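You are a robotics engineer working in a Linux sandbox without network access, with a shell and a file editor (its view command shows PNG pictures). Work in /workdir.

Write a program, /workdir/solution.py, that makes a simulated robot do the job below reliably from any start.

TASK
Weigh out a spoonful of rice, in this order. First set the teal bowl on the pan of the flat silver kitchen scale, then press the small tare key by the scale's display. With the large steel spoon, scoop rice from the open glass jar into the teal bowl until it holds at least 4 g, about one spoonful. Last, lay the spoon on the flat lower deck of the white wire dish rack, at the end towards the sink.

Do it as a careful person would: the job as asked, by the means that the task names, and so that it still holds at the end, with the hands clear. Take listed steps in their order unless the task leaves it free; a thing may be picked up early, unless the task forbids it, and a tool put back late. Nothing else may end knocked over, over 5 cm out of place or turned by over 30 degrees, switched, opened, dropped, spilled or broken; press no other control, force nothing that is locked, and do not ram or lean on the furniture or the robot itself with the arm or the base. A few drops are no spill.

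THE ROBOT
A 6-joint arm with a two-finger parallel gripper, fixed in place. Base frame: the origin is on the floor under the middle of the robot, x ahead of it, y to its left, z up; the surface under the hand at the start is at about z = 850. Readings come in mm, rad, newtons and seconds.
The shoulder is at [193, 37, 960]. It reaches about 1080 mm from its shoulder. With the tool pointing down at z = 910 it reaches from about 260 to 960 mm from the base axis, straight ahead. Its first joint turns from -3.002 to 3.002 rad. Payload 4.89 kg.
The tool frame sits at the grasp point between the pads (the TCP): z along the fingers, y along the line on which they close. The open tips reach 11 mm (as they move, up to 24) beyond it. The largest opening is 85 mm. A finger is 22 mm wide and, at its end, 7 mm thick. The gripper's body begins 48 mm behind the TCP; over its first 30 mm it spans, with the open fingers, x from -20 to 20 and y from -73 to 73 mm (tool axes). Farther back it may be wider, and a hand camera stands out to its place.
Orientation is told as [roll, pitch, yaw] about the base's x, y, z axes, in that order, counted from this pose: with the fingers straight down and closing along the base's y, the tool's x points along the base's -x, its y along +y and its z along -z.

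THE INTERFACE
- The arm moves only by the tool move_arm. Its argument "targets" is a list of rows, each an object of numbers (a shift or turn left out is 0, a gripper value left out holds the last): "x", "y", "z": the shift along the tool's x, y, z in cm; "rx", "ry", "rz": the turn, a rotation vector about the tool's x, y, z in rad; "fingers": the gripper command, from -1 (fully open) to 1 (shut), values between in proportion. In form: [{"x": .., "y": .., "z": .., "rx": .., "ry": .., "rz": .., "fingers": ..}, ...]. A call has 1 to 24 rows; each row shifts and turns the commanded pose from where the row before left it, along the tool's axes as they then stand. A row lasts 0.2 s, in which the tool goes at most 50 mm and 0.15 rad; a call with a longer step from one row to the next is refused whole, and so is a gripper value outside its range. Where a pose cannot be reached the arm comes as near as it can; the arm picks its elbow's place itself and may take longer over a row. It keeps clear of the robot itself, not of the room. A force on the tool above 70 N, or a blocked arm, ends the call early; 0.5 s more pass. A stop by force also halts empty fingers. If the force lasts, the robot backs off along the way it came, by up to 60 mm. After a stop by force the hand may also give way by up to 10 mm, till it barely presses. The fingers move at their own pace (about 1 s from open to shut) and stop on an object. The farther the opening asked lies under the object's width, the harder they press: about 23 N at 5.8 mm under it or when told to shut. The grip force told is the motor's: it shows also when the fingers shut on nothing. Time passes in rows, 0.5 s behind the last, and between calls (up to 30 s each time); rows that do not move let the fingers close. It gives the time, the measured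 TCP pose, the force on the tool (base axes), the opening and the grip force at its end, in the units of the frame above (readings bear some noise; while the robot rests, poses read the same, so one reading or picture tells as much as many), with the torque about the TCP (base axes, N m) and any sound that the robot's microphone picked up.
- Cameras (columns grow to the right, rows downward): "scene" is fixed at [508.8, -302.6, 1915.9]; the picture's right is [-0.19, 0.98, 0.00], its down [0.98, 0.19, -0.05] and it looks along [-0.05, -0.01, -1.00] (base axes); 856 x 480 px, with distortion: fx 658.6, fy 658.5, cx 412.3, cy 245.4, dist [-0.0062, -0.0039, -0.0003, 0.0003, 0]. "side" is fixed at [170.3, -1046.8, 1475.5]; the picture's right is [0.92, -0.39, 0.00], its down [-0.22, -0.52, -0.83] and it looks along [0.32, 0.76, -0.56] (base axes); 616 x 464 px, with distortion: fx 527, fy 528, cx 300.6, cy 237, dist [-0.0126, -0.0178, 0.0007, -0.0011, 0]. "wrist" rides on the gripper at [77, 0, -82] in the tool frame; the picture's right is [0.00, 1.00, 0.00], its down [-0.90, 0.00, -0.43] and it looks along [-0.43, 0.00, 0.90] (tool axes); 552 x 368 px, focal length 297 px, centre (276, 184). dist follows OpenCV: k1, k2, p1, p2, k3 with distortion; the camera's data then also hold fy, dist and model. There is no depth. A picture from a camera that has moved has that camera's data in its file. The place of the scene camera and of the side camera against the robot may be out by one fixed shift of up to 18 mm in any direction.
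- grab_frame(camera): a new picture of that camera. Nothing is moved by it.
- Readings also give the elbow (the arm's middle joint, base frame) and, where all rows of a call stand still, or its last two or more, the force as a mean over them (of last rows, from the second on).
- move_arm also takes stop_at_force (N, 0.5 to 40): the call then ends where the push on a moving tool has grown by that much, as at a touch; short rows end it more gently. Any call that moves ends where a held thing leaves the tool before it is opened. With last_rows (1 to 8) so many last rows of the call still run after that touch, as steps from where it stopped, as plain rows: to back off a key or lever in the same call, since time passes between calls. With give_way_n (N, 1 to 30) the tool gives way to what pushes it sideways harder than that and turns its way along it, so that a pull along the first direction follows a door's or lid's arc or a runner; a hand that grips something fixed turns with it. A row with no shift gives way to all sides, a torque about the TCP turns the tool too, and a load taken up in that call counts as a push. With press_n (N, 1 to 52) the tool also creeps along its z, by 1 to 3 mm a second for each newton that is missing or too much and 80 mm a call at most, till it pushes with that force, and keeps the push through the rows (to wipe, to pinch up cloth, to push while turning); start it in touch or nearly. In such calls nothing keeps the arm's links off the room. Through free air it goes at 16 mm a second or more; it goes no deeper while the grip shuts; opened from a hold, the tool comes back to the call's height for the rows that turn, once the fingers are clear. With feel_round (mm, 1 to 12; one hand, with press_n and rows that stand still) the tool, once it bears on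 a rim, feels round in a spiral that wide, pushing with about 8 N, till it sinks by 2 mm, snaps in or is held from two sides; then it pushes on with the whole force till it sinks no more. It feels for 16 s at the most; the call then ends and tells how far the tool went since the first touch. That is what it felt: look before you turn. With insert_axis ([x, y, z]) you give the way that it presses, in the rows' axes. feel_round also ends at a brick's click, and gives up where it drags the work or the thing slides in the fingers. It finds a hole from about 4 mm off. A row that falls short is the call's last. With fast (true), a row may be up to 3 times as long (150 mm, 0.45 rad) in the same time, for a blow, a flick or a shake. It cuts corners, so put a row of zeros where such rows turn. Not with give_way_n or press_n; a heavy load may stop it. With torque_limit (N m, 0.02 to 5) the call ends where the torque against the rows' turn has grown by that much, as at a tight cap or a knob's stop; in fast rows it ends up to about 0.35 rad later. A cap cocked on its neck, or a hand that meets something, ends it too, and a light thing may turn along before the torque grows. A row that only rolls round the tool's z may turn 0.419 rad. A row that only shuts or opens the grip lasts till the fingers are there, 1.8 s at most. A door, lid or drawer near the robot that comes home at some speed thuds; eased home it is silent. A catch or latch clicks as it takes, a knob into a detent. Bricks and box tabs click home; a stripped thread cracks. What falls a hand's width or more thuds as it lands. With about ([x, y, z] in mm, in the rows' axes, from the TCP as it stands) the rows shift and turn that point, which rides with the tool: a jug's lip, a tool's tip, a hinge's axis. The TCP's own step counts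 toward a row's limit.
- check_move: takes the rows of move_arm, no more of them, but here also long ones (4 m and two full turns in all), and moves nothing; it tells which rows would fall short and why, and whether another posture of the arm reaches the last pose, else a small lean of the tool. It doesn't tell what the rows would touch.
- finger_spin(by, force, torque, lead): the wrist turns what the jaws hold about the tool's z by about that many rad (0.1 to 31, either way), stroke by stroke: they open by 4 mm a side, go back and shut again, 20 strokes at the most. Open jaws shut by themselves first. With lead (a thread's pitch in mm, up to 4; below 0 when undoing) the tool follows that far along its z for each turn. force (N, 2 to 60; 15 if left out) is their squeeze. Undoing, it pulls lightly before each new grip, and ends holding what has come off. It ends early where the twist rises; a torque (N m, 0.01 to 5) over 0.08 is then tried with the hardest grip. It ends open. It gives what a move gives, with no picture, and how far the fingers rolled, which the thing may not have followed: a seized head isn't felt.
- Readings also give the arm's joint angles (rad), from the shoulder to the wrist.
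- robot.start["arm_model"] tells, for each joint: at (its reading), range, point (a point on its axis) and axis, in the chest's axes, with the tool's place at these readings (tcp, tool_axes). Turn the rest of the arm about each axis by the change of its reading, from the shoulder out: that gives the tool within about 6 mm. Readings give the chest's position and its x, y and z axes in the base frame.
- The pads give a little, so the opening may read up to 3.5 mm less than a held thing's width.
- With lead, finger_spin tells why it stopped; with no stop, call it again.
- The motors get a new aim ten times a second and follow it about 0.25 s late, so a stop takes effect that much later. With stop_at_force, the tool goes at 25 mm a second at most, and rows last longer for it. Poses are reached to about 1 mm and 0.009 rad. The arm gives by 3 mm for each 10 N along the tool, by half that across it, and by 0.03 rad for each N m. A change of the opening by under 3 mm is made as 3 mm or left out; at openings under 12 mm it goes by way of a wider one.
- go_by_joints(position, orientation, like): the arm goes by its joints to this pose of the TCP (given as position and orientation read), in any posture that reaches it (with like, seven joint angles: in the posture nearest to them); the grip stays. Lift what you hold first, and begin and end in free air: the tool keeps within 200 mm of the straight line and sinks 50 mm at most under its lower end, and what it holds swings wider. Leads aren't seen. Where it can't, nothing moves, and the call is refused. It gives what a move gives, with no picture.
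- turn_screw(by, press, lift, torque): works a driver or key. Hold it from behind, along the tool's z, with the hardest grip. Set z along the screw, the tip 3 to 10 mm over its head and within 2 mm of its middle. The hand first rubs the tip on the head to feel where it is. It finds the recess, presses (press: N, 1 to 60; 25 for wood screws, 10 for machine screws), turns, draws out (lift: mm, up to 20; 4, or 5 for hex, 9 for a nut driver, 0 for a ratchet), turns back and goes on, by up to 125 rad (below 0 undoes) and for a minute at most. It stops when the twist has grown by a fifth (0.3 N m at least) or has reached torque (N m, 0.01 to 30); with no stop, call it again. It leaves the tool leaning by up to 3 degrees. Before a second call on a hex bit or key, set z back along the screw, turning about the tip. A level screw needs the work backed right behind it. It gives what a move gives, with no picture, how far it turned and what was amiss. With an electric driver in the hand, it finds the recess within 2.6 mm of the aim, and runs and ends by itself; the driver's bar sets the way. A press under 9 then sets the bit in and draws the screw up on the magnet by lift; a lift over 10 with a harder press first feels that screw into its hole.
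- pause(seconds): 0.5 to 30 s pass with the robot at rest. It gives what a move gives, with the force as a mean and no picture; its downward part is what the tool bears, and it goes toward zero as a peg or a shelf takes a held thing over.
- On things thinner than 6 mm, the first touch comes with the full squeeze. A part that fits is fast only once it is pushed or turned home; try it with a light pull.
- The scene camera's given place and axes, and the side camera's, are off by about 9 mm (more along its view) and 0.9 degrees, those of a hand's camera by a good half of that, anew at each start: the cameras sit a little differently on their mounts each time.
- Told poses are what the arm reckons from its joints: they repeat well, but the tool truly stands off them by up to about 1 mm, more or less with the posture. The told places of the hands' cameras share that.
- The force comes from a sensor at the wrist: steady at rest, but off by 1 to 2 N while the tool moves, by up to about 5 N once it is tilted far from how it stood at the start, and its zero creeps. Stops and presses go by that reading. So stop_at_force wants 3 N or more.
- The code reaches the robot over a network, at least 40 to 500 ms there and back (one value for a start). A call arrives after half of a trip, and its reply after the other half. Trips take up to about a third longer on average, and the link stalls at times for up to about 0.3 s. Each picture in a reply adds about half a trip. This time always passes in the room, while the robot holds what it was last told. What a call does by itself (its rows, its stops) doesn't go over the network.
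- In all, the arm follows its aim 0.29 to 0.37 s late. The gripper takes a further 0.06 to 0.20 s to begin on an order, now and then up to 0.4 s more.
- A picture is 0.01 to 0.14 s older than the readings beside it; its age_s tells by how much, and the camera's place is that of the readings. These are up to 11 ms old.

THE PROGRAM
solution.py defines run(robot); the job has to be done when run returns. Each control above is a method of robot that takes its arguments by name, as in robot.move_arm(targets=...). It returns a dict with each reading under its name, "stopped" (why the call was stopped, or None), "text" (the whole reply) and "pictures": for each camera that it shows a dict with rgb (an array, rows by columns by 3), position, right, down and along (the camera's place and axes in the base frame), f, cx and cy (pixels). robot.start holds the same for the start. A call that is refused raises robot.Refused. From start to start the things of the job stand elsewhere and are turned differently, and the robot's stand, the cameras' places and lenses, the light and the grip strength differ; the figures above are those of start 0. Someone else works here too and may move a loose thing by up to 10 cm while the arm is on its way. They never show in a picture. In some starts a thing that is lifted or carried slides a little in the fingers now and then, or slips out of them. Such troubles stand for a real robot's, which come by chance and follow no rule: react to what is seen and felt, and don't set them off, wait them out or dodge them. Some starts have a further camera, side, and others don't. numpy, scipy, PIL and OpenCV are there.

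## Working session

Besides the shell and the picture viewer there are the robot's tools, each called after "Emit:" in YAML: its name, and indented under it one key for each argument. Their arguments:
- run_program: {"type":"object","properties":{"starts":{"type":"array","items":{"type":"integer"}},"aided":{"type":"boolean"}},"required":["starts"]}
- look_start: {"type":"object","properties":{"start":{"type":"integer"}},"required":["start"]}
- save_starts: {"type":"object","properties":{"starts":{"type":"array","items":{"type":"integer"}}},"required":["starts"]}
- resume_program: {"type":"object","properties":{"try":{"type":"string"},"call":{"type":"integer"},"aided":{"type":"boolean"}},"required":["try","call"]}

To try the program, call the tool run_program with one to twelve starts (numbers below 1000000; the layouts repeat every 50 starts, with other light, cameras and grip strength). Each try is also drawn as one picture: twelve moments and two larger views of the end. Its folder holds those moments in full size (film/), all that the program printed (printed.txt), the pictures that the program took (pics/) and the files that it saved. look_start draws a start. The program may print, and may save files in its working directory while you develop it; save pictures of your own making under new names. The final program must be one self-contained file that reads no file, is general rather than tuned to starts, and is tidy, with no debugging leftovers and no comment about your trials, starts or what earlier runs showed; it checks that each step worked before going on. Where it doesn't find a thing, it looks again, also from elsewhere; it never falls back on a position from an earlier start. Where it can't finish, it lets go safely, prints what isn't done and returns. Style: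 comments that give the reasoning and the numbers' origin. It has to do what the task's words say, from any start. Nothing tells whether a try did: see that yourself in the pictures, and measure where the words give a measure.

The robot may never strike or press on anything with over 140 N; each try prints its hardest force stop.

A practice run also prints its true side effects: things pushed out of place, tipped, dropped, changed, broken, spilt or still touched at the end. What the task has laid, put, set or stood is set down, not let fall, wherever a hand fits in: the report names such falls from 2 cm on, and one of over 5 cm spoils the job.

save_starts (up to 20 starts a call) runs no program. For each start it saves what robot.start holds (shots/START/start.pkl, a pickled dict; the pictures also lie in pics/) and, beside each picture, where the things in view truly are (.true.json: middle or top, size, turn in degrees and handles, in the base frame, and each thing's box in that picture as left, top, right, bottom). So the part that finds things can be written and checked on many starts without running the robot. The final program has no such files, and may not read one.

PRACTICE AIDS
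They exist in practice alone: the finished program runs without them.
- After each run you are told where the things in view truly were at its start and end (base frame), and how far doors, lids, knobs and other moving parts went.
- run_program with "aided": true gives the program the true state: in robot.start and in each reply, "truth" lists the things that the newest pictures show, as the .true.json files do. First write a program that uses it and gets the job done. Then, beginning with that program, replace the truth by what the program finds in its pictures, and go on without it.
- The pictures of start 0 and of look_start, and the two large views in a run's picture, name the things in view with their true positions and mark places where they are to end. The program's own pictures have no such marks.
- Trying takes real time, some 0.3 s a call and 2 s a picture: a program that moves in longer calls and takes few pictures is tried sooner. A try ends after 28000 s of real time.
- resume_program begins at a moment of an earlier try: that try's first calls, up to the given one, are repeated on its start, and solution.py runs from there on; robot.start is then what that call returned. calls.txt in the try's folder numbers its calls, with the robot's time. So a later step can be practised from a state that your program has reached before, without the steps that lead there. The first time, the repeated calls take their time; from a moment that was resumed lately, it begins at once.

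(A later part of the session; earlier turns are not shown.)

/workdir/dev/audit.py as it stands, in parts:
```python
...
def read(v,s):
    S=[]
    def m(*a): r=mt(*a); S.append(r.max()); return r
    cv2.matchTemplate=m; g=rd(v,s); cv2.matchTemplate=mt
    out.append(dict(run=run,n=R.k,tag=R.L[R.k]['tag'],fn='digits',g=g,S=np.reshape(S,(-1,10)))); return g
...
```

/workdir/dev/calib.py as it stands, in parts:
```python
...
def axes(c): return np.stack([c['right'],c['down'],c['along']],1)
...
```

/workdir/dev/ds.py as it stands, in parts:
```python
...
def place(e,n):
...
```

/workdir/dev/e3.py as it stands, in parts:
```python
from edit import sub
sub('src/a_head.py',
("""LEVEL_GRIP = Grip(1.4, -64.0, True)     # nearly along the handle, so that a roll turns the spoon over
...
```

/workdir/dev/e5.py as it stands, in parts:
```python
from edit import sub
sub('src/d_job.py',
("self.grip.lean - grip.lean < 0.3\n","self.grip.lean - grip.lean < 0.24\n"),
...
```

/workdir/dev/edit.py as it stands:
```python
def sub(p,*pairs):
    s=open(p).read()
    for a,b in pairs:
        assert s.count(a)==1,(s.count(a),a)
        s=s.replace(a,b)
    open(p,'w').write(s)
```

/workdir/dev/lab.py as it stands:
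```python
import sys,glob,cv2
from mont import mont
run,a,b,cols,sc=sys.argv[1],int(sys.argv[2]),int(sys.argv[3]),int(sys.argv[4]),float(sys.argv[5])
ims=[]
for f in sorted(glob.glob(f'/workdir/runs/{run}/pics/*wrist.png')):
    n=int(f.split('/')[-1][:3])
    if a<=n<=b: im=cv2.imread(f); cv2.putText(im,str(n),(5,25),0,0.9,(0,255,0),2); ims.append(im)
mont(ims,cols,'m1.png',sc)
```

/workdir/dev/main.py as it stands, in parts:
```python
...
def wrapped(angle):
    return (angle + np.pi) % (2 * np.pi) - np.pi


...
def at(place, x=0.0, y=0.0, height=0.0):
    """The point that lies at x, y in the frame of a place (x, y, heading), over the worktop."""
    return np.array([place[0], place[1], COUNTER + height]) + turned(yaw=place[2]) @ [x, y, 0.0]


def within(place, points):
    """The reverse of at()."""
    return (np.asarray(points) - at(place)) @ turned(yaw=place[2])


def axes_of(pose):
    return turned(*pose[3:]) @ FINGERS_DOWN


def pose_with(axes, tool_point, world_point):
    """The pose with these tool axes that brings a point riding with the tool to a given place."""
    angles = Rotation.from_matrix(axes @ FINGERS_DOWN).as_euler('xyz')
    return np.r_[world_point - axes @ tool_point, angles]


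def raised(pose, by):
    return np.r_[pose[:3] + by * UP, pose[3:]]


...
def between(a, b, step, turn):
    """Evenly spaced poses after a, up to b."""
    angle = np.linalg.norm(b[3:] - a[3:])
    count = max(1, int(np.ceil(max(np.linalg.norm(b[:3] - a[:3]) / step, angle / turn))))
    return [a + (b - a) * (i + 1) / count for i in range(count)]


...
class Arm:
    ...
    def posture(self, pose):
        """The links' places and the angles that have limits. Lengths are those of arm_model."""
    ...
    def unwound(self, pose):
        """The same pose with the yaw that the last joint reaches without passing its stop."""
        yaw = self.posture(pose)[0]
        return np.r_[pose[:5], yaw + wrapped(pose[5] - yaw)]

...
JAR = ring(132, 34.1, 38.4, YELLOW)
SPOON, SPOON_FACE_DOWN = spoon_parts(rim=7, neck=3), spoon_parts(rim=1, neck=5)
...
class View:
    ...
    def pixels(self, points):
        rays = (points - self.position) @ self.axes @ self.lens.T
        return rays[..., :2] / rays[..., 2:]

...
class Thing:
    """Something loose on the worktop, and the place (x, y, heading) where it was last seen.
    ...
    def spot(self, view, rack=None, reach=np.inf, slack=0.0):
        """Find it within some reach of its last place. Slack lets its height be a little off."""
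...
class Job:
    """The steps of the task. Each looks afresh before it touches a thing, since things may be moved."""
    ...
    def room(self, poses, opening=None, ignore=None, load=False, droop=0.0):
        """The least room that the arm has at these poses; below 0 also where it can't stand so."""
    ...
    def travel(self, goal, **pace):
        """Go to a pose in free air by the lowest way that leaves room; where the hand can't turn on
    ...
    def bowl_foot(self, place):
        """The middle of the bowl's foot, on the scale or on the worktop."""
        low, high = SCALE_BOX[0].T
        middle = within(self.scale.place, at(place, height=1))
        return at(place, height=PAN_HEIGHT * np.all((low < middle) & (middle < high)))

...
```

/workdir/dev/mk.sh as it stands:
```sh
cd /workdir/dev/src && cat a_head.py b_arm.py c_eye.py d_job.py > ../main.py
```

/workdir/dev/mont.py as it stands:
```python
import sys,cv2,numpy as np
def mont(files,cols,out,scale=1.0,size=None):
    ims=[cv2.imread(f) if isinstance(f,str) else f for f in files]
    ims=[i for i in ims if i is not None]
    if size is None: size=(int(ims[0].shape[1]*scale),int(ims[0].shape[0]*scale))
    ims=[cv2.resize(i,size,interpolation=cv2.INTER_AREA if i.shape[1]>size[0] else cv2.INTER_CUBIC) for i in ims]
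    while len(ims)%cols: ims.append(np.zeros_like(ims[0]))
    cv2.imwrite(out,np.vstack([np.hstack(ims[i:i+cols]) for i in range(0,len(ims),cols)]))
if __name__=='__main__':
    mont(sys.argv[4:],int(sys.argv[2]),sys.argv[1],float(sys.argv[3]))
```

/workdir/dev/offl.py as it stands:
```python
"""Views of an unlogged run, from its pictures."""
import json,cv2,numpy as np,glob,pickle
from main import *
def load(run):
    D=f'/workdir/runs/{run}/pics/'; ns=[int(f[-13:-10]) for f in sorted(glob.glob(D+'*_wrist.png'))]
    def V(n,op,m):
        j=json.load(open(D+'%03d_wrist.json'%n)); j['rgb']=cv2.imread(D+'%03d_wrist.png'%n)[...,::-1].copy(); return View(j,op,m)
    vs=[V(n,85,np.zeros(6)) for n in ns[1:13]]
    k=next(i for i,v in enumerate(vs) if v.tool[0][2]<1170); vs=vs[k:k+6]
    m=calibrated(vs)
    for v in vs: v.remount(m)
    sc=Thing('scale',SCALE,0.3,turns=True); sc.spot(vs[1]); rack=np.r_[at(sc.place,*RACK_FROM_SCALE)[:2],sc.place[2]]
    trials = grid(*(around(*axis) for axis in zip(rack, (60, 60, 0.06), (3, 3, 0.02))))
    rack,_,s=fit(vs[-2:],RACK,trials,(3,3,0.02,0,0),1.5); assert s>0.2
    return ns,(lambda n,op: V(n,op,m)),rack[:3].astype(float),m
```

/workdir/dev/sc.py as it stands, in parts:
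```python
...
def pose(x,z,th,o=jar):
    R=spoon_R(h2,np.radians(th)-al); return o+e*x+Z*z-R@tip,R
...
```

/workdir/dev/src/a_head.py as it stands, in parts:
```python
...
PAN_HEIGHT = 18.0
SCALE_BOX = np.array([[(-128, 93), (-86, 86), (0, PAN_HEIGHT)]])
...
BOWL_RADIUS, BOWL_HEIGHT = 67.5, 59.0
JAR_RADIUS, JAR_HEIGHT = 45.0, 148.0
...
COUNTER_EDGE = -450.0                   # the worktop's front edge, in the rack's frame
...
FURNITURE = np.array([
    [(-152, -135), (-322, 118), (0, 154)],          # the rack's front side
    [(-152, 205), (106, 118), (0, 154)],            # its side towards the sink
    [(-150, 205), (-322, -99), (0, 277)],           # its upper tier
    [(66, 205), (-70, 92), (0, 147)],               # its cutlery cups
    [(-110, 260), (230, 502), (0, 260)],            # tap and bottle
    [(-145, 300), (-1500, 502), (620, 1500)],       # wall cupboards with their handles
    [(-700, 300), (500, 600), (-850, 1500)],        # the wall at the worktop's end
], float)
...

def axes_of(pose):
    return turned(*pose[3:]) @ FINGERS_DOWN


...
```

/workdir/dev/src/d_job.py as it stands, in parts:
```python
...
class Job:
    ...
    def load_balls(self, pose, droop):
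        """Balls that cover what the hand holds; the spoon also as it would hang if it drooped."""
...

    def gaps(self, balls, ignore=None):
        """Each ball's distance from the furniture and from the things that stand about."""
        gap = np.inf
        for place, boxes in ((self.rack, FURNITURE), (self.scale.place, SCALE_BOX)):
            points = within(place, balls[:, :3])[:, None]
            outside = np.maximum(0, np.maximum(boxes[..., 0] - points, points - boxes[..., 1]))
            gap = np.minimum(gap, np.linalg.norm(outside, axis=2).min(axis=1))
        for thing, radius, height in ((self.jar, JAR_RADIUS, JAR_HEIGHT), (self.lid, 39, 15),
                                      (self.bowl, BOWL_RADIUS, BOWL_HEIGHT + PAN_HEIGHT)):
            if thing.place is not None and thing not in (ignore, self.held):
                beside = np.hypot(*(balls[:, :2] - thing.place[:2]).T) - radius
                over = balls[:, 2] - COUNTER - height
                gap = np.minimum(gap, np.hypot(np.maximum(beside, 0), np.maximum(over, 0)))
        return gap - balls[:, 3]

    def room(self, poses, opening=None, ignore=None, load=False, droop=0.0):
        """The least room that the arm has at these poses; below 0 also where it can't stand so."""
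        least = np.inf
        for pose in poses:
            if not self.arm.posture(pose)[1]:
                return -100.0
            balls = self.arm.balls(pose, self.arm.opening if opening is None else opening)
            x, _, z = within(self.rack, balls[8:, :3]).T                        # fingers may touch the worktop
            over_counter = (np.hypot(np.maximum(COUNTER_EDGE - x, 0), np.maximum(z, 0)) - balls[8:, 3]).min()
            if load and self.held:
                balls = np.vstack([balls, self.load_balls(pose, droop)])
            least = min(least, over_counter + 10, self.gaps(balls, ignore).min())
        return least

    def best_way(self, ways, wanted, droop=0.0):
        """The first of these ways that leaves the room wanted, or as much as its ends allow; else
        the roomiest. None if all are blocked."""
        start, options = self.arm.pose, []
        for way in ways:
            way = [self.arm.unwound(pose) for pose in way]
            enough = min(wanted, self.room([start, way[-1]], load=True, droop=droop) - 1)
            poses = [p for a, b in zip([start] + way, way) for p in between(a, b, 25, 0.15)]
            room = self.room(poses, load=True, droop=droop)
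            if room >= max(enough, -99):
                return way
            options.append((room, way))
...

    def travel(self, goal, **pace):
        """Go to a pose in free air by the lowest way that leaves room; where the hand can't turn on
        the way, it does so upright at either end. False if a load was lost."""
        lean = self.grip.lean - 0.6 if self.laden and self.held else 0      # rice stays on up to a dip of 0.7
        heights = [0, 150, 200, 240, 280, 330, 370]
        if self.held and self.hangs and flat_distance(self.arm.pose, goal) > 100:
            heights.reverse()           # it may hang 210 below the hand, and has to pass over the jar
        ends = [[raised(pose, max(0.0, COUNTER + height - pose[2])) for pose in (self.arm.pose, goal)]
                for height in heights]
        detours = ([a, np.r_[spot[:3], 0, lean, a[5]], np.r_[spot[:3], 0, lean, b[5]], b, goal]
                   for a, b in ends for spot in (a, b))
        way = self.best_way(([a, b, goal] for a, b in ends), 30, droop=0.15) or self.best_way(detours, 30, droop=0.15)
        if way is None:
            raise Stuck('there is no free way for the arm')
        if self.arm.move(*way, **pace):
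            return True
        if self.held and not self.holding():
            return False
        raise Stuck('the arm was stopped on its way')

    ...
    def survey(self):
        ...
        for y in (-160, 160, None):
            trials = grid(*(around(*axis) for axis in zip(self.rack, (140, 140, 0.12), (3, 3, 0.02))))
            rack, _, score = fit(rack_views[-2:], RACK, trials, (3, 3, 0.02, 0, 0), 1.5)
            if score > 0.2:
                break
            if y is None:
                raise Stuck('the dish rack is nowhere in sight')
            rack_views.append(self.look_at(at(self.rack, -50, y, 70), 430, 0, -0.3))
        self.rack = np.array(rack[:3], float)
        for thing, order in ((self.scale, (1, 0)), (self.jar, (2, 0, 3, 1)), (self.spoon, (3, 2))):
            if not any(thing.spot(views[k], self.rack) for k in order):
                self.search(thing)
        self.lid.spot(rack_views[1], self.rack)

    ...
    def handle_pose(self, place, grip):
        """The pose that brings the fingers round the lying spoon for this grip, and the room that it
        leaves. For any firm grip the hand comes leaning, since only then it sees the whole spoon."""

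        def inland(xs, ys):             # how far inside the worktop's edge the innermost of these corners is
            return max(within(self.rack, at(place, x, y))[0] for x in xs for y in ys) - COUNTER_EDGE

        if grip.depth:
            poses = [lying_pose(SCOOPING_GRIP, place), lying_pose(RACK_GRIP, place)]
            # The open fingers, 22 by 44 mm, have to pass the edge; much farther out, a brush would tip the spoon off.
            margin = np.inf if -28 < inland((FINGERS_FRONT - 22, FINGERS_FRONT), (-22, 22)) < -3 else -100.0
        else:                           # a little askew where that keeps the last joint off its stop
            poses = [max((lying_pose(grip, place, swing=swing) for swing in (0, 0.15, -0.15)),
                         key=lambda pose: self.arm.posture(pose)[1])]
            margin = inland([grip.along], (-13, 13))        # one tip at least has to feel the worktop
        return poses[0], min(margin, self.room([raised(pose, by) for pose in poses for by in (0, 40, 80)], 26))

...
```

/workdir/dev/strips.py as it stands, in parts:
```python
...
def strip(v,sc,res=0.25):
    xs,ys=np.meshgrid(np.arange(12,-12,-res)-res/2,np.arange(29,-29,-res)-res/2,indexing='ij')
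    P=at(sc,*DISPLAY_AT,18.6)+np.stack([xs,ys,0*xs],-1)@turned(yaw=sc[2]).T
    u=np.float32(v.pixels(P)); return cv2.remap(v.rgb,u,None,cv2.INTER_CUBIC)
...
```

View /workdir/dev/m1.png

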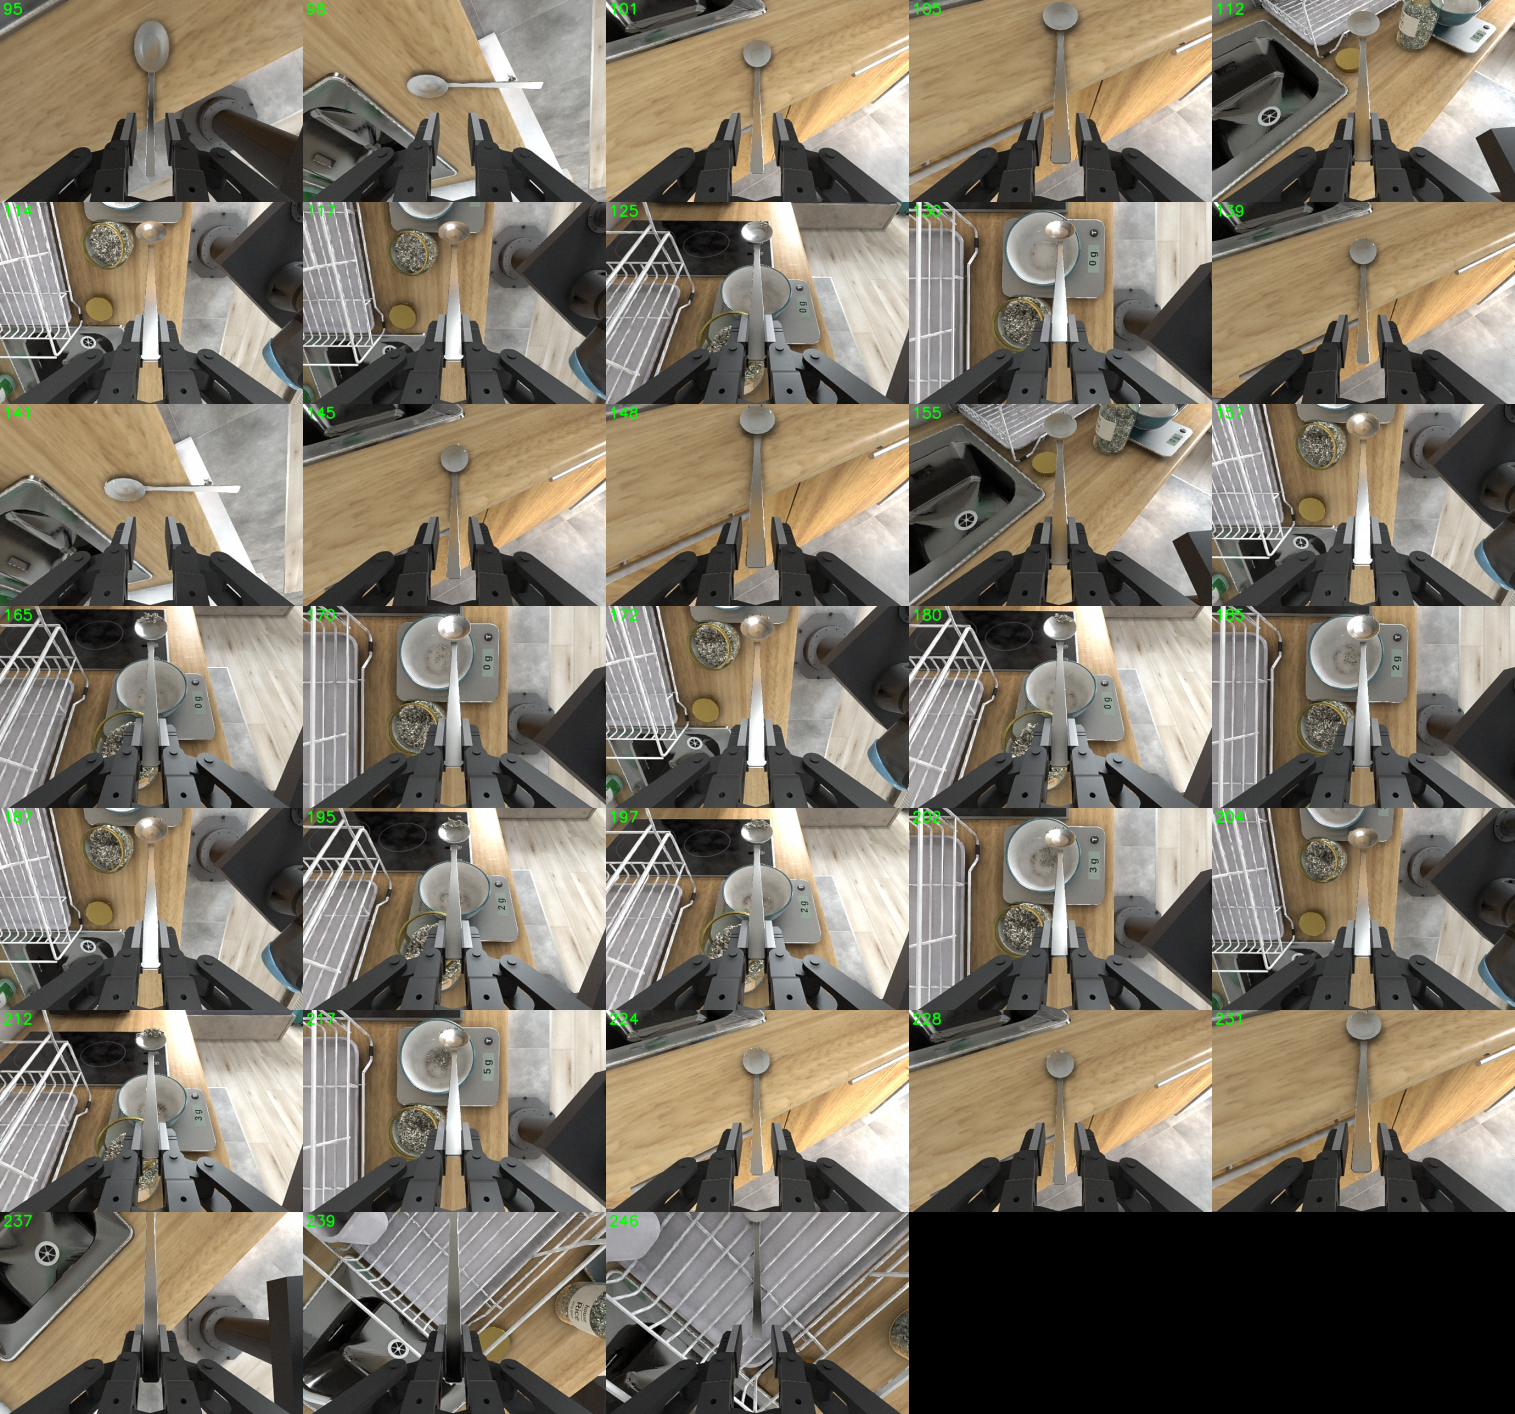

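```bash
cd /workdir/dev; python3 lab.py 086_start241 8 114 5 0.55; python3 - <<'E'
import offl
from main import *
ns,V,rack,m=offl.load('086_start241'); print(rack)
for n in ns[3:]:
    v=V(n,12); j=Thing('jar',JAR,0.25); j.place=np.array([330,-450,0.])
    s=''
    if n<100:
        sp=Thing('spoon',SPOON,0.3,turns=True,juts=True)
        if sp.spot(V(n,26),rack): s=(sp.place[:2].round(),np.degrees(wrapped(sp.place[2])).round())
    print(n,v.tool[0].round(),j.place[:2].round() if j.spot(v,rack,reach=100) else None,s)
E
```

```text
[ 567.92569631 -600.70748753    5.42577662]
8 [ 193. -505. 1125.] [ 343. -433.] (array([ 356., -239.]), np.float64(-135.0))
11 [ 259. -411. 1119.] [ 344. -433.] 
13 [ 390. -334. 1125.] [ 342. -433.] (array([ 355., -240.]), np.float64(-135.0))
16 [ 360. -456. 1182.] [ 344. -433.] 
18 [ 452. -378. 1180.] [ 343. -433.] 
21 [ 508. -227. 1125.] [ 343. -433.] (array([ 355., -240.]), np.float64(-135.0))
24 [ 545. -144.  970.] None 
27 [ 606. -128.  969.] None 
29 [ 642. -120.  970.] None 
33 [ 657. -107.  902.] None 
39 [ 104. -542.  967.] None 
47 [ 220. -578. 1126.] [ 302. -478.] (array([ 355., -239.]), np.float64(-135.0))
51 [ 131. -475.  996.] None 
53 [  78. -497.  965.] None 
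60 [ 132. -476.  995.] None 
61 [ 131. -476.  995.] None 
63 [ 387. -278. 1125.] [ 302. -477.] (array([ 355., -240.]), np.float64(-134.0))
67 [ 363. -232.  927.] None (array([ 356., -241.]), np.float64(-135.0))
72 [ 364. -233.  876.] None (array([ 356., -240.]), np.float64(-135.0))
78 [ 472. -161.  940.] None (array([ 447., -186.]), np.float64(-133.0))
82 [ 456. -178.  926.] None (array([ 448., -186.]), np.float64(-134.0))
87 [ 456. -179.  876.] None (array([ 448., -186.]), np.float64(-134.0))
95 [ 466. -116.  938.] None (array([ 469., -127.]), np.float64(-78.0))
98 [ 436. -166.  971.] None (array([ 469., -127.]), np.float64(-78.0))
101 [453. -50. 908.] None 
105 [454. -51. 850.] None 
112 [ 475. -131. 1046.] None 
114 [ 282. -384. 1192.] [ 303. -479.] 
117 [ 284. -383. 1194.] [ 303. -479.] 
125 [ 309. -435. 1049.] [ 303. -479.] 
130 [ 262. -436. 1101.] [ 302. -479.] 
139 [449. -36. 911.] None 
141 [ 436. -164.  971.] None 
145 [452. -49. 908.] None 
148 [452. -49. 850.] None 
155 [ 475. -131. 1046.] None 
157 [ 283. -384. 1193.] [ 303. -479.] 
165 [ 308. -437. 1049.] [ 302. -479.] 
170 [ 262. -437. 1101.] [ 302. -479.] 
172 [ 283. -383. 1193.] [ 303. -479.] 
180 [ 309. -437. 1048.] [ 303. -479.] 
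185 [ 261. -436. 1102.] [ 302. -479.] 
187 [ 283. -385. 1193.] [ 303. -479.] 
195 [ 309. -436. 1048.] [ 302. -479.] 
197 [ 313. -433. 1049.] [ 302. -479.] 
202 [ 262. -436. 1101.] [ 303. -479.] 
204 [ 285. -382. 1200.] [ 303. -478.] 
212 [ 315. -432. 1049.] [ 302. -479.] 
217 [ 262. -436. 1101.] [ 302. -479.] 
224 [450. -41. 911.] None 
228 [451. -49. 909.] None 
231 [451. -50. 851.] None 
237 [ 475. -138. 1048.] None 
239 [ 555. -502. 1079.] None 
246 [ 553. -534.  991.] None 
```

View /workdir/dev/m1.png

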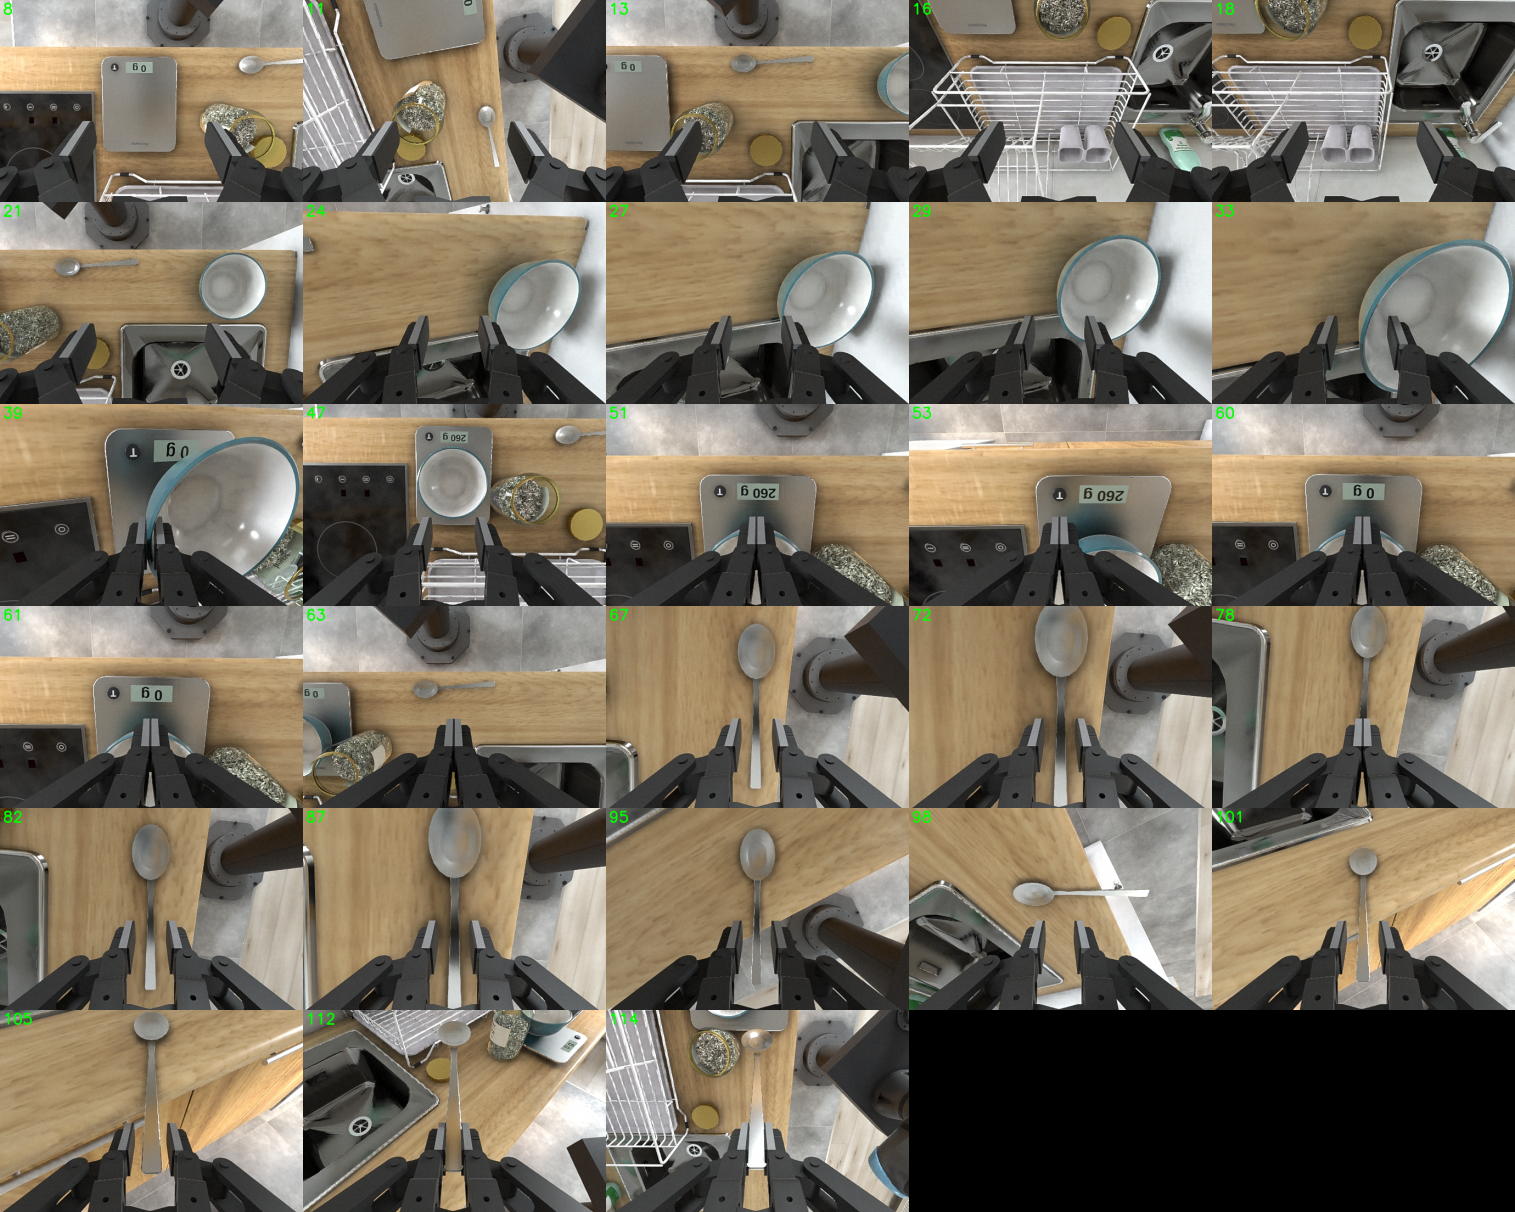

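```bash
cd /workdir/dev; cat > t_241.py <<'E'
import offl,pickle
from main import *
ns,V,rack,m=offl.load('086_start241'); rack[2]=wrapped(rack[2])
class R: start=pickle.load(open('/workdir/shots/5/start.pkl','rb'))
J=Job(R); J.rack=rack; J.scale.spot(V(8,85),rack); J.jar.spot(V(11,85),rack); J.bowl.spot(V(33,42),rack); J.lid.spot(V(18,85),rack)
def P(n): v=V(n,12); return J.arm.unwound(pose_with(v.tool[1],np.zeros(3),v.tool[0]))
arm=J.arm; arm.pose=P(33); arm.opening=4; axes=axes_of(arm.pose); J.held=J.bowl
J.bowl_seat = axes.T @ (J.bowl_foot(J.bowl.place) - arm.pose[:3]), axes.T
a=raised(arm.pose,30); b=P(39); print('bowl',within(rack,at(J.bowl.place)).round())
print([round(J.room([p],load=True)) for p in [a]+between(a,b,25,0.15)])
arm.pose=a
def mv(*w,**k): print(np.round(w,1)); return True
arm.move=mv; J.travel(b)
E
python3 t_241.py; cat fake.py
```

```text
bowl [-314.  455.    0.]
[-12, 2, 26, 50, 74, 99, 102, 103, 105, 106, 89, 67, 46, 27, 10, -1, -4, -3, -12, -12, -12, -12, -12, -12, -12, 0, 22, 44, 45, 46]
[[ 6.572e+02 -1.071e+02  9.318e+02  3.000e-01  0.000e+00 -9.000e-01]
 [ 1.041e+02 -5.420e+02  9.672e+02  3.000e-01 -0.000e+00 -9.000e-01]
 [ 1.041e+02 -5.420e+02  9.672e+02  3.000e-01 -0.000e+00 -9.000e-01]]
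"""Logic and kinematics check with a stand-in robot: no physics, truth instead of pictures."""
import pickle,json,glob,sys,inspect,numpy as np,main as M,io,contextlib,collections
from main import *
def truth(s):
    T={}
    for f in glob.glob(f'/workdir/shots/{s}/**/*.true.json',recursive=True):
        d=json.load(open(f)); d=d if isinstance(d,list) else d.get('things',d)
        for t in d:
            if t['name']=='dish rack' and 'top' not in t: continue
            T[t['name']]=t
    return T
class Fake:
    class Refused(Exception): pass
    def __init__(s,k,rng,shift):
        s.start=pickle.load(open(f'/workdir/shots/{k}/start.pkl','rb')); T=truth(k); s.rng=rng
        s.pose=np.r_[s.start['position'],s.start['orientation']]; s.opening=85; s.t=0; s.grams=0; s.held=None; s.droop=0
        sc=np.r_[T['kitchen scale pan']['top'][:2],np.radians(T['kitchen scale pan']['yaw']+90)]; s.rack=np.r_[at(sc,295,248)[:2],sc[2]]
        g=lambda n,d:np.r_[T[n]['centre'][:2],np.radians(T[n]['yaw']) if n=='spoon' else 0] if n in T else np.r_[at(sc,*d)[:2],0]
        s.P={'scale':sc,'teal bowl':g('bowl',(-40,590)),'jar':g('rice jar',(0,180)),'lid':g('lid',(91,310)),'spoon':g('spoon',(-60,320))}
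        s.moved=None
        if shift:
            for _ in range(200):
                n=rng.choice(['teal bowl','jar','spoon']); old=s.P[n].copy(); s.P[n]=old+rng.uniform(50,100)*towards(rng.uniform(0,7))
                if s.valid(): s.moved=n,within(sc,at(s.P[n]))[:2].round(); break
                s.P[n]=old
        s.low=(99,'')
    def valid(s):
        sc=s.P['scale']; D={'teal bowl':[(0,68)],'jar':[(0,45)],'lid':[(0,39)],'spoon':[(-88,7),(-45,7),(0,7),(67,25)]}
        B={n:[(within(sc,at(s.P[n],x))[:2],r) for x,r in v] for n,v in D.items()}
        for n,v in B.items():
            for p,r in v:
                if n!='lid' and (p[0]<-150+r*0.6 or p[0]>145-r or p[1]<88+r or p[1]>740-r or (p[1]>380-r and p[0]>40-r*0.6)): return False
                if any(np.linalg.norm(p-q)<r+u+3 for m,w in B.items() if m!=n for q,u in w): return False
        return True
    def reply(s,stopped=None): return dict(position=s.pose[:3],orientation=s.pose[3:],opening=s.opening,stopped=stopped,**{'joint angles':[s.twist()]})
    def twist(s):
        w=s.pose[:3]-242*axes_of(s.pose)[:,2]-s.job.arm.shoulder; return wrapped(np.arctan2(w[1],w[0])-np.arcsin(134/np.hypot(*w[:2]))-s.job.arm.posture(s.pose)[0])
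    def move_arm(s,targets,**kw):
        who=[f.function for f in inspect.stack(0)[1:7]]; s.t+=0.7
        for r in targets:
            if 'fingers' in r:
                s.opening=(1-r['fingers'])*42.5; s.t+=1
                if s.held and s.opening>20:
                    if s.held=='spoon': s.P['spoon']=s.job.spoon.place.copy()
                    else: s.P[s.held]=s.job.bowl.place.copy()
                    s.held=None; s.droop=0
                if s.opening<1 and 'take_bowl' in who: s.held='teal bowl'; s.opening=5
                if s.opening<1 and 'take_spoon' in who: s.held='spoon'; s.opening=12
                continue
            R=axes_of(s.pose); d=np.array([r.get(k,0) for k in 'xyz'])*10; w=[r.get(k,0) for k in('rx','ry','rz')]
            assert np.linalg.norm(d)<=50 and np.linalg.norm(w)<=(0.15 if len(r)>1 else 0.419)
            s.pose=pose_with(R@Rotation.from_rotvec(w).as_matrix(),np.zeros(3),s.pose[:3]+R@d); s.t+=max(0.2,np.linalg.norm(d)/25*('stop_at_force' in kw))
            if s.job.rack is not None:
                g=s.job.room([s.pose],ignore=s.job.bowl if 'take_bowl' in who or 'put_bowl' in who else None)
                if g<s.low[0]: s.low=(round(g),'/'.join(who[::-1][-5:-1]))
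            if s.held=='spoon' and s.rng.random()<0.012: s.droop+=0.1
            h=s.pose[:3]+axes_of(s.pose)@HEEL
            if s.held=='spoon' and s.job.laden:
                o,A=seat_of(s.job.taken._replace(lean=s.job.taken.lean+s.droop)); R=axes_of(s.pose); lip=s.pose[:3]+R@(o+A@LIP)
                if -(R@A)[2,0]>0.68 and flat_distance(lip,s.P['teal bowl'])>55: s.log['SPILL']+=1
            if 'touch' in who and 'take_spoon' in who and h[2]<850.7 and within(s.rack,h)[0]>-450: return s.reply('touch')
        if 'tare' in who and 'touch' in who: s.tared=True
        if 'pour' in who and 'travel' not in who: s.grams+=0.6
        return s.reply()
    def grab_frame(s,camera):
        R=axes_of(s.pose); A=R@CAMERA_AXES; s.t+=0.3
        return {'pictures':{'wrist':dict(rgb=np.zeros((368,552,3),np.uint8),f=296.7,cx=276,cy=184,position=s.pose[:3]+R@CAMERA_AT,right=A[:,0],down=A[:,1],along=A[:,2])}}
def trial(k,seed):
    F=Fake(k,np.random.default_rng(seed*100+k),seed>0); log=F.log=collections.Counter()
    def spot(self,view,rack=None,reach=np.inf,slack=0):
        p=F.P[self.name]; t=np.r_[p,18*(self.name=='teal bowl' and flat_distance(p,F.P['scale'])<30),0]
        vis=[np.isfinite(view.votes(q,t[None],1.0,WORKTOP)).mean() for q in self.parts]
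        if (min(vis)<0.3 and not(self.place is not None and apart(p,self.place)<5)) or np.mean(vis)<0.5 or (self.place is not None and flat_distance(p,self.place)>reach): log['miss '+self.name]+=1; return False
        self.place=p.copy(); return True
    Thing.spot=spot; M.calibrated=lambda v:np.zeros(6); M.fit=lambda *a,**k:(np.r_[F.rack,0,0],1,1)
    M.read_display=lambda v,sc:int(F.grams)+260*(not F.tared); F.tared=False; M.find_in_hand=lambda v,g:g._replace(lean=F.job.taken[0]+F.droop)
    M.face_down=lambda v,p:log.update(['fd']) or log['fd']==1
    init=Job.__init__
    def ini(self,r): init(self,r); F.job=self; self.dropped=k%2==0
    Job.__init__=ini; ts=Job.take_spoon
    def take(self,g): log['take']+=1; return ts(self,g)
    bw=Job.best_way
    def best(self,w,wanted,droop=0.0):
        r=bw(self,w,wanted,droop); log['noway%d'%wanted]+=r is None; return r
    Job.best_way=best; Job.take_spoon=take; o=io.StringIO()
    with contextlib.redirect_stdout(o): M.run(F)
    Job.__init__=init; Job.take_spoon=ts; Job.best_way=bw
    print(k,seed,F.moved,o.getvalue().split('\n')[-2],round(F.t),F.low,dict(+log),flush=True)
if __name__=='__main__':
    for seed in eval(sys.argv[1]):
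        for k in eval(sys.argv[2]): trial(k,seed)
```

```bash
cd /workdir/dev; python3 - <<'E'
import offl
from main import *
from mont import mont
ns,V,rack,m=offl.load('086_start241'); ims=[]
for n in (21,24,27,18):
    v=V(n,42); im=cv2.resize(v.rgb[...,::-1].copy(),None,fx=1.4,fy=1.4)
    for y,c in ((500,(0,0,255)),(530,(0,255,0)),(560,(255,0,0))):
        for x in range(-450,200,15):
            p=v.pixels(at(rack,x,y))*1.4
            if np.abs(p).max()<2000: cv2.circle(im,tuple(int(a) for a in p),2,c,-1)
    ims.append(im)
mont(ims,2,'m1.png',1)
E
```

```text
(no output)
```

View /workdir/dev/m1.png

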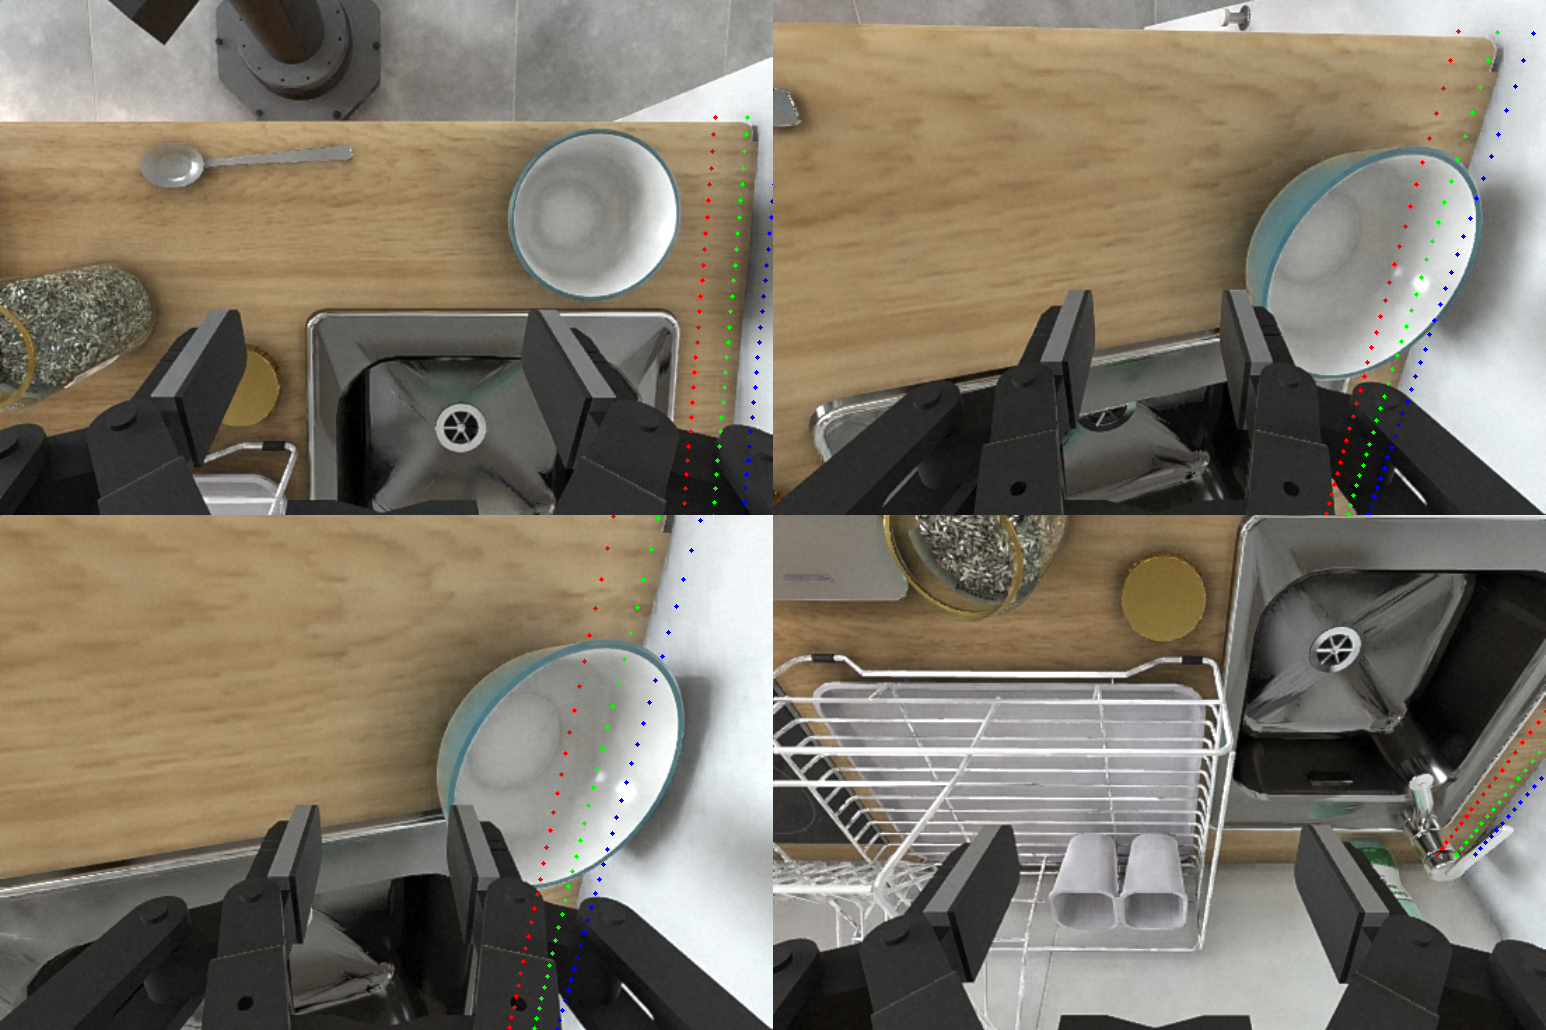

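```bash
cd /workdir/dev; python3 - <<'E'
from edit import sub
s=open('src/d_job.py').read()
i=s.index('    def gaps('); j=s.index('    def travel(')
s=s[:i]+'''    def gaps(self, balls, ignore=None):
        """How far the balls keep from each piece of furniture and each thing that stands about."""
        points, gaps = balls[:, :3], []
        for place, boxes in ((self.rack, FURNITURE), (self.scale.place, SCALE_BOX)):
            local = within(place, points)
            gaps += list(outside(np.maximum(boxes[:, None, :, 0] - local, local - boxes[:, None, :, 1])))
        for thing, radius, height in ((self.jar, JAR_RADIUS, JAR_HEIGHT), (self.lid, 39, 15),
                                      (self.bowl, BOWL_RADIUS, BOWL_HEIGHT + PAN_HEIGHT)):
            if thing.place is not None and thing not in (ignore, self.held):
                x, y, z = within(thing.place, points).T
                gaps.append(outside(np.c_[np.hypot(x, y) - radius, z - height]))
        return np.min(gaps - balls[:, 3], axis=1)

    def rooms(self, poses, opening=None, ignore=None, load=False, droop=0.0):
        """The least room that the arm has at these poses, for each obstacle; one of these is its own reach."""
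        rooms = []
        for pose in poses:
            balls = self.arm.balls(pose, self.arm.opening if opening is None else opening)
            x, _, z = within(self.rack, balls[8:, :3]).T                        # fingers may touch the worktop
            over_counter = np.min(outside(np.c_[COUNTER_EDGE - x, z]) - balls[8:, 3])
            if load and self.held:
                balls = np.vstack([balls, self.load_balls(pose, droop)])
            reach = np.inf if self.arm.posture(pose)[1] else NO_ROOM
            rooms.append(np.r_[reach, over_counter + 10, self.gaps(balls, ignore)])
        return np.min(rooms, axis=0)

    def room(self, poses, *args, **options):
        return self.rooms(poses, *args, **options).min()

    def best_way(self, ways, wanted, droop=0.0):
        """The first of these ways that leaves the room wanted, else the roomiest; None if all are
        blocked. An obstacle that is close at an end of the way may be passed that closely, but no other."""
        start, options = self.arm.pose, []
        for way in ways:
            way = [self.arm.unwound(pose) for pose in way]
            enough = np.clip(self.rooms([start, way[-1]], load=True, droop=droop) - 1, NO_ROOM + 1, wanted)
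            poses = [p for a, b in zip([start] + way, way) for p in between(a, b, 25, 0.15)]
            rooms = self.rooms(poses, load=True, droop=droop)
            if np.all(rooms >= np.minimum(enough, max(enough.min(), wanted / 2))):
                return way
            options.append((rooms[rooms < enough].min(), way))
        room, way = max(options, key=lambda option: option[0])
        return way if room > 0 else None

'''+s[j:]
s=s.replace("np.all(rooms >= np.minimum(enough, max(enough.min(), wanted / 2)))","np.all(rooms >= enough)")
open('src/d_job.py','w').write(s)
sub('src/d_job.py',("< -3 else -100.0","< -3 else NO_ROOM"))
sub('src/a_head.py',("""    [(-110, 260), (230, 502), (0, 260)],""","""    [(-110, 260), (230, 530), (0, 260)],"""),
("(-1500, 502), (620","(-1500, 530), (620"),("(500, 600), (-850","(530, 900), (-850"),
("""], float)
""","""], float)
NO_ROOM = -100.0                        # stands for the room where the arm can't go at all
"""),
("""def axes_of(pose):""",'''def outside(overshoots):
    """The distance from a body, given by how much a point lies beyond each of its bounds; below 0 inside."""
    return np.linalg.norm(np.maximum(overshoots, 0), axis=-1) + np.minimum(overshoots.max(axis=-1), 0)


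def axes_of(pose):'''))
s=open('fake.py').read()
if 'true_gap' not in s:
    s=s.replace("""            if s.held=='spoon' and s.rng.random()""","""            if s.job.rack is not None and ('travel' in who[:2] or 'slide_spoon' in who[:2]):
                g=s.true_gap()
                if g<s.low2[0]: s.low2=(round(g),'/'.join(who[::-1][-5:-1]))
                if s.held: s.log['h'+s.held[:4]]=max(s.log['h'+s.held[:4]],round(s.pose[2]-850)); s.log['rows']+=1
            if s.held=='spoon' and s.rng.random()""").replace("s.low=(99,'')","s.low=s.low2=(99,'')").replace("p[1]>740-r","p[1]>785-r")
    s=s.replace("""    def reply(s""","""    def true_gap(s):
        J=s.job; b=J.arm.balls(s.pose,s.opening); g=99
        if J.held: b=np.vstack([b,J.load_balls(s.pose,0)])
        for n,r,h in (('jar',45,148),('lid',39,15),('teal bowl',67,77)):
            if n!=s.held: g=min(g,(np.hypot(np.maximum(np.hypot(*(b[:,:2]-s.P[n][:2]).T)-r,0),np.maximum(b[:,2]-850-h,0))-b[:,3]).min())
        return g
    def reply(s""").replace("F.low,dict","F.low,F.low2,dict")
    s=s.replace("import pickle,json","import os,sys,importlib\nif os.environ.get('M'): sys.modules['main']=importlib.import_module(os.environ['M'])\nimport pickle,json")
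    open('fake.py','w').write(s)
E
sh mk.sh; python3 t_241.py; ls ../shots | tr '\n' ' '
(OMP_NUM_THREADS=1 M=main_086 python3 fake.py "[0,1,2]" "range(0,20)" > f_old.txt 2>&1 &  OMP_NUM_THREADS=1 python3 fake.py "[0,1,2]" "range(0,20)" > f_new.txt 2>&1; wait)
cat > fsum.py <<'E'
import sys,re,numpy as np,collections
for f in sys.argv[1:]:
    L=open(f).read().strip().split('\n'); print(f,len(L),'done',sum('Done.' in l for l in L))
    D=[eval(l[l.index('{'):]) for l in L if '{' in l]
    for k in sorted({k for d in D for k in d}): print('  ',k,round(np.mean([d.get(k,0) for d in D]),2),max(d.get(k,0) for d in D),end=';')
    print(); low=[(int(m[1][0]),m[1][1],l.split(' D')[0][:50]) for l in L if len(m:=re.findall(r"\((-?\d+), '([^']*)'\)",l))==2]
    for x in sorted(low)[:8]: print('    ',x)
    low=[(int(m[0][0]),m[0][1],l.split(' D')[0][:50]) for l in L if len(m:=re.findall(r"\((-?\d+), '([^']*)'\)",l))==2]
    print('   arm',[x for x in sorted(low) if 'tare' not in x[1]][:5])
    for l in L:
        if 'Done.' not in l: print(l[:260])
E
python3 fsum.py f_old.txt f_new.txt
```

```text
bowl [-314.  455.    0.]
[7, 32, 56, 80, 100, 101, 102, 103, 105, 106, 89, 67, 46, 27, 10, -1, -4, -3, -12, -31, -36, -47, -45, -30, -18, 0, 22, 44, 45, 46]
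[[ 6.572e+02 -1.071e+02  1.090e+03  3.000e-01  0.000e+00 -9.000e-01]
 [ 1.041e+02 -5.420e+02  1.090e+03  3.000e-01 -0.000e+00 -9.000e-01]
 [ 1.041e+02 -5.420e+02  9.672e+02  3.000e-01 -0.000e+00 -9.000e-01]]
0 1 10 11 12 13 14 15 16 17 18 19 2 3 30 33 4 5 6 7 8 9 f_old.txt 60 done 60
   SPILL 1.15 69;   fd 1.7 5;   hspoo 349.93 370;   hteal 231.37 240;   miss jar 0.35 1;   miss scale 1.4 3;   miss spoon 0.98 1;   rows 365.63 480;   take 4.88 7;
     (-12, 'run/set_bowl/close_in/travel', "3 2 (np.str_('teal bowl'), array([-12., 692.]))")
     (-12, 'run/set_bowl/close_in/travel', "5 2 (np.str_('teal bowl'), array([-64., 704.]))")
     (-2, 'run/set_bowl/close_in/travel', "8 1 (np.str_('teal bowl'), array([-17., 682.]))")
     (1, 'fill_bowl/hold_spoon/lay_on_edge/slide_spoon', "15 2 (np.str_('spoon'), array([-34., 274.]))")
     (1, 'fill_bowl/hold_spoon/lay_on_edge/slide_spoon', "3 1 (np.str_('jar'), array([ 15., 267.]))")
     (21, 'hold_spoon/lay_on_edge/lay_spoon/travel', '12 0 None')
     (21, 'hold_spoon/lay_on_edge/lay_spoon/travel', "12 1 (np.str_('teal bowl'), array([-47., 655.]))")
     (21, 'hold_spoon/lay_on_edge/lay_spoon/travel', "12 2 (np.str_('teal bowl'), array([-87., 548.]))")
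   arm []
f_new.txt 60 done 60
   SPILL 1.15 69;   fd 1.7 5;   hspoo 349.93 370;   hteal 236.0 240;   miss jar 0.35 1;   miss scale 1.4 3;   miss spoon 0.98 1;   rows 366.45 480;   take 4.88 7;
     (1, 'fill_bowl/hold_spoon/lay_on_edge/slide_spoon', "15 2 (np.str_('spoon'), array([-34., 274.]))")
     (1, 'fill_bowl/hold_spoon/lay_on_edge/slide_spoon', "3 1 (np.str_('jar'), array([ 15., 267.]))")
     (21, 'take/take_spoon/close_in/travel', "7 2 (np.str_('spoon'), array([-77., 205.]))")
     (22, 'take/take_spoon/close_in/travel', "16 2 (np.str_('spoon'), array([-35., 268.]))")
     (23, 'fill_bowl/pour/come_by/travel', '13 0 None')
     (25, 'fill_bowl/hold_spoon/lay_on_edge/slide_spoon', '14 0 None')
     (25, 'fill_bowl/hold_spoon/lay_on_edge/slide_spoon', "14 1 (np.str_('teal bowl'), array([-94., 551.]))")
     (25, 'fill_bowl/hold_spoon/lay_on_edge/slide_spoon', "14 2 (np.str_('teal bowl'), array([-12., 645.]))")
   arm []
```

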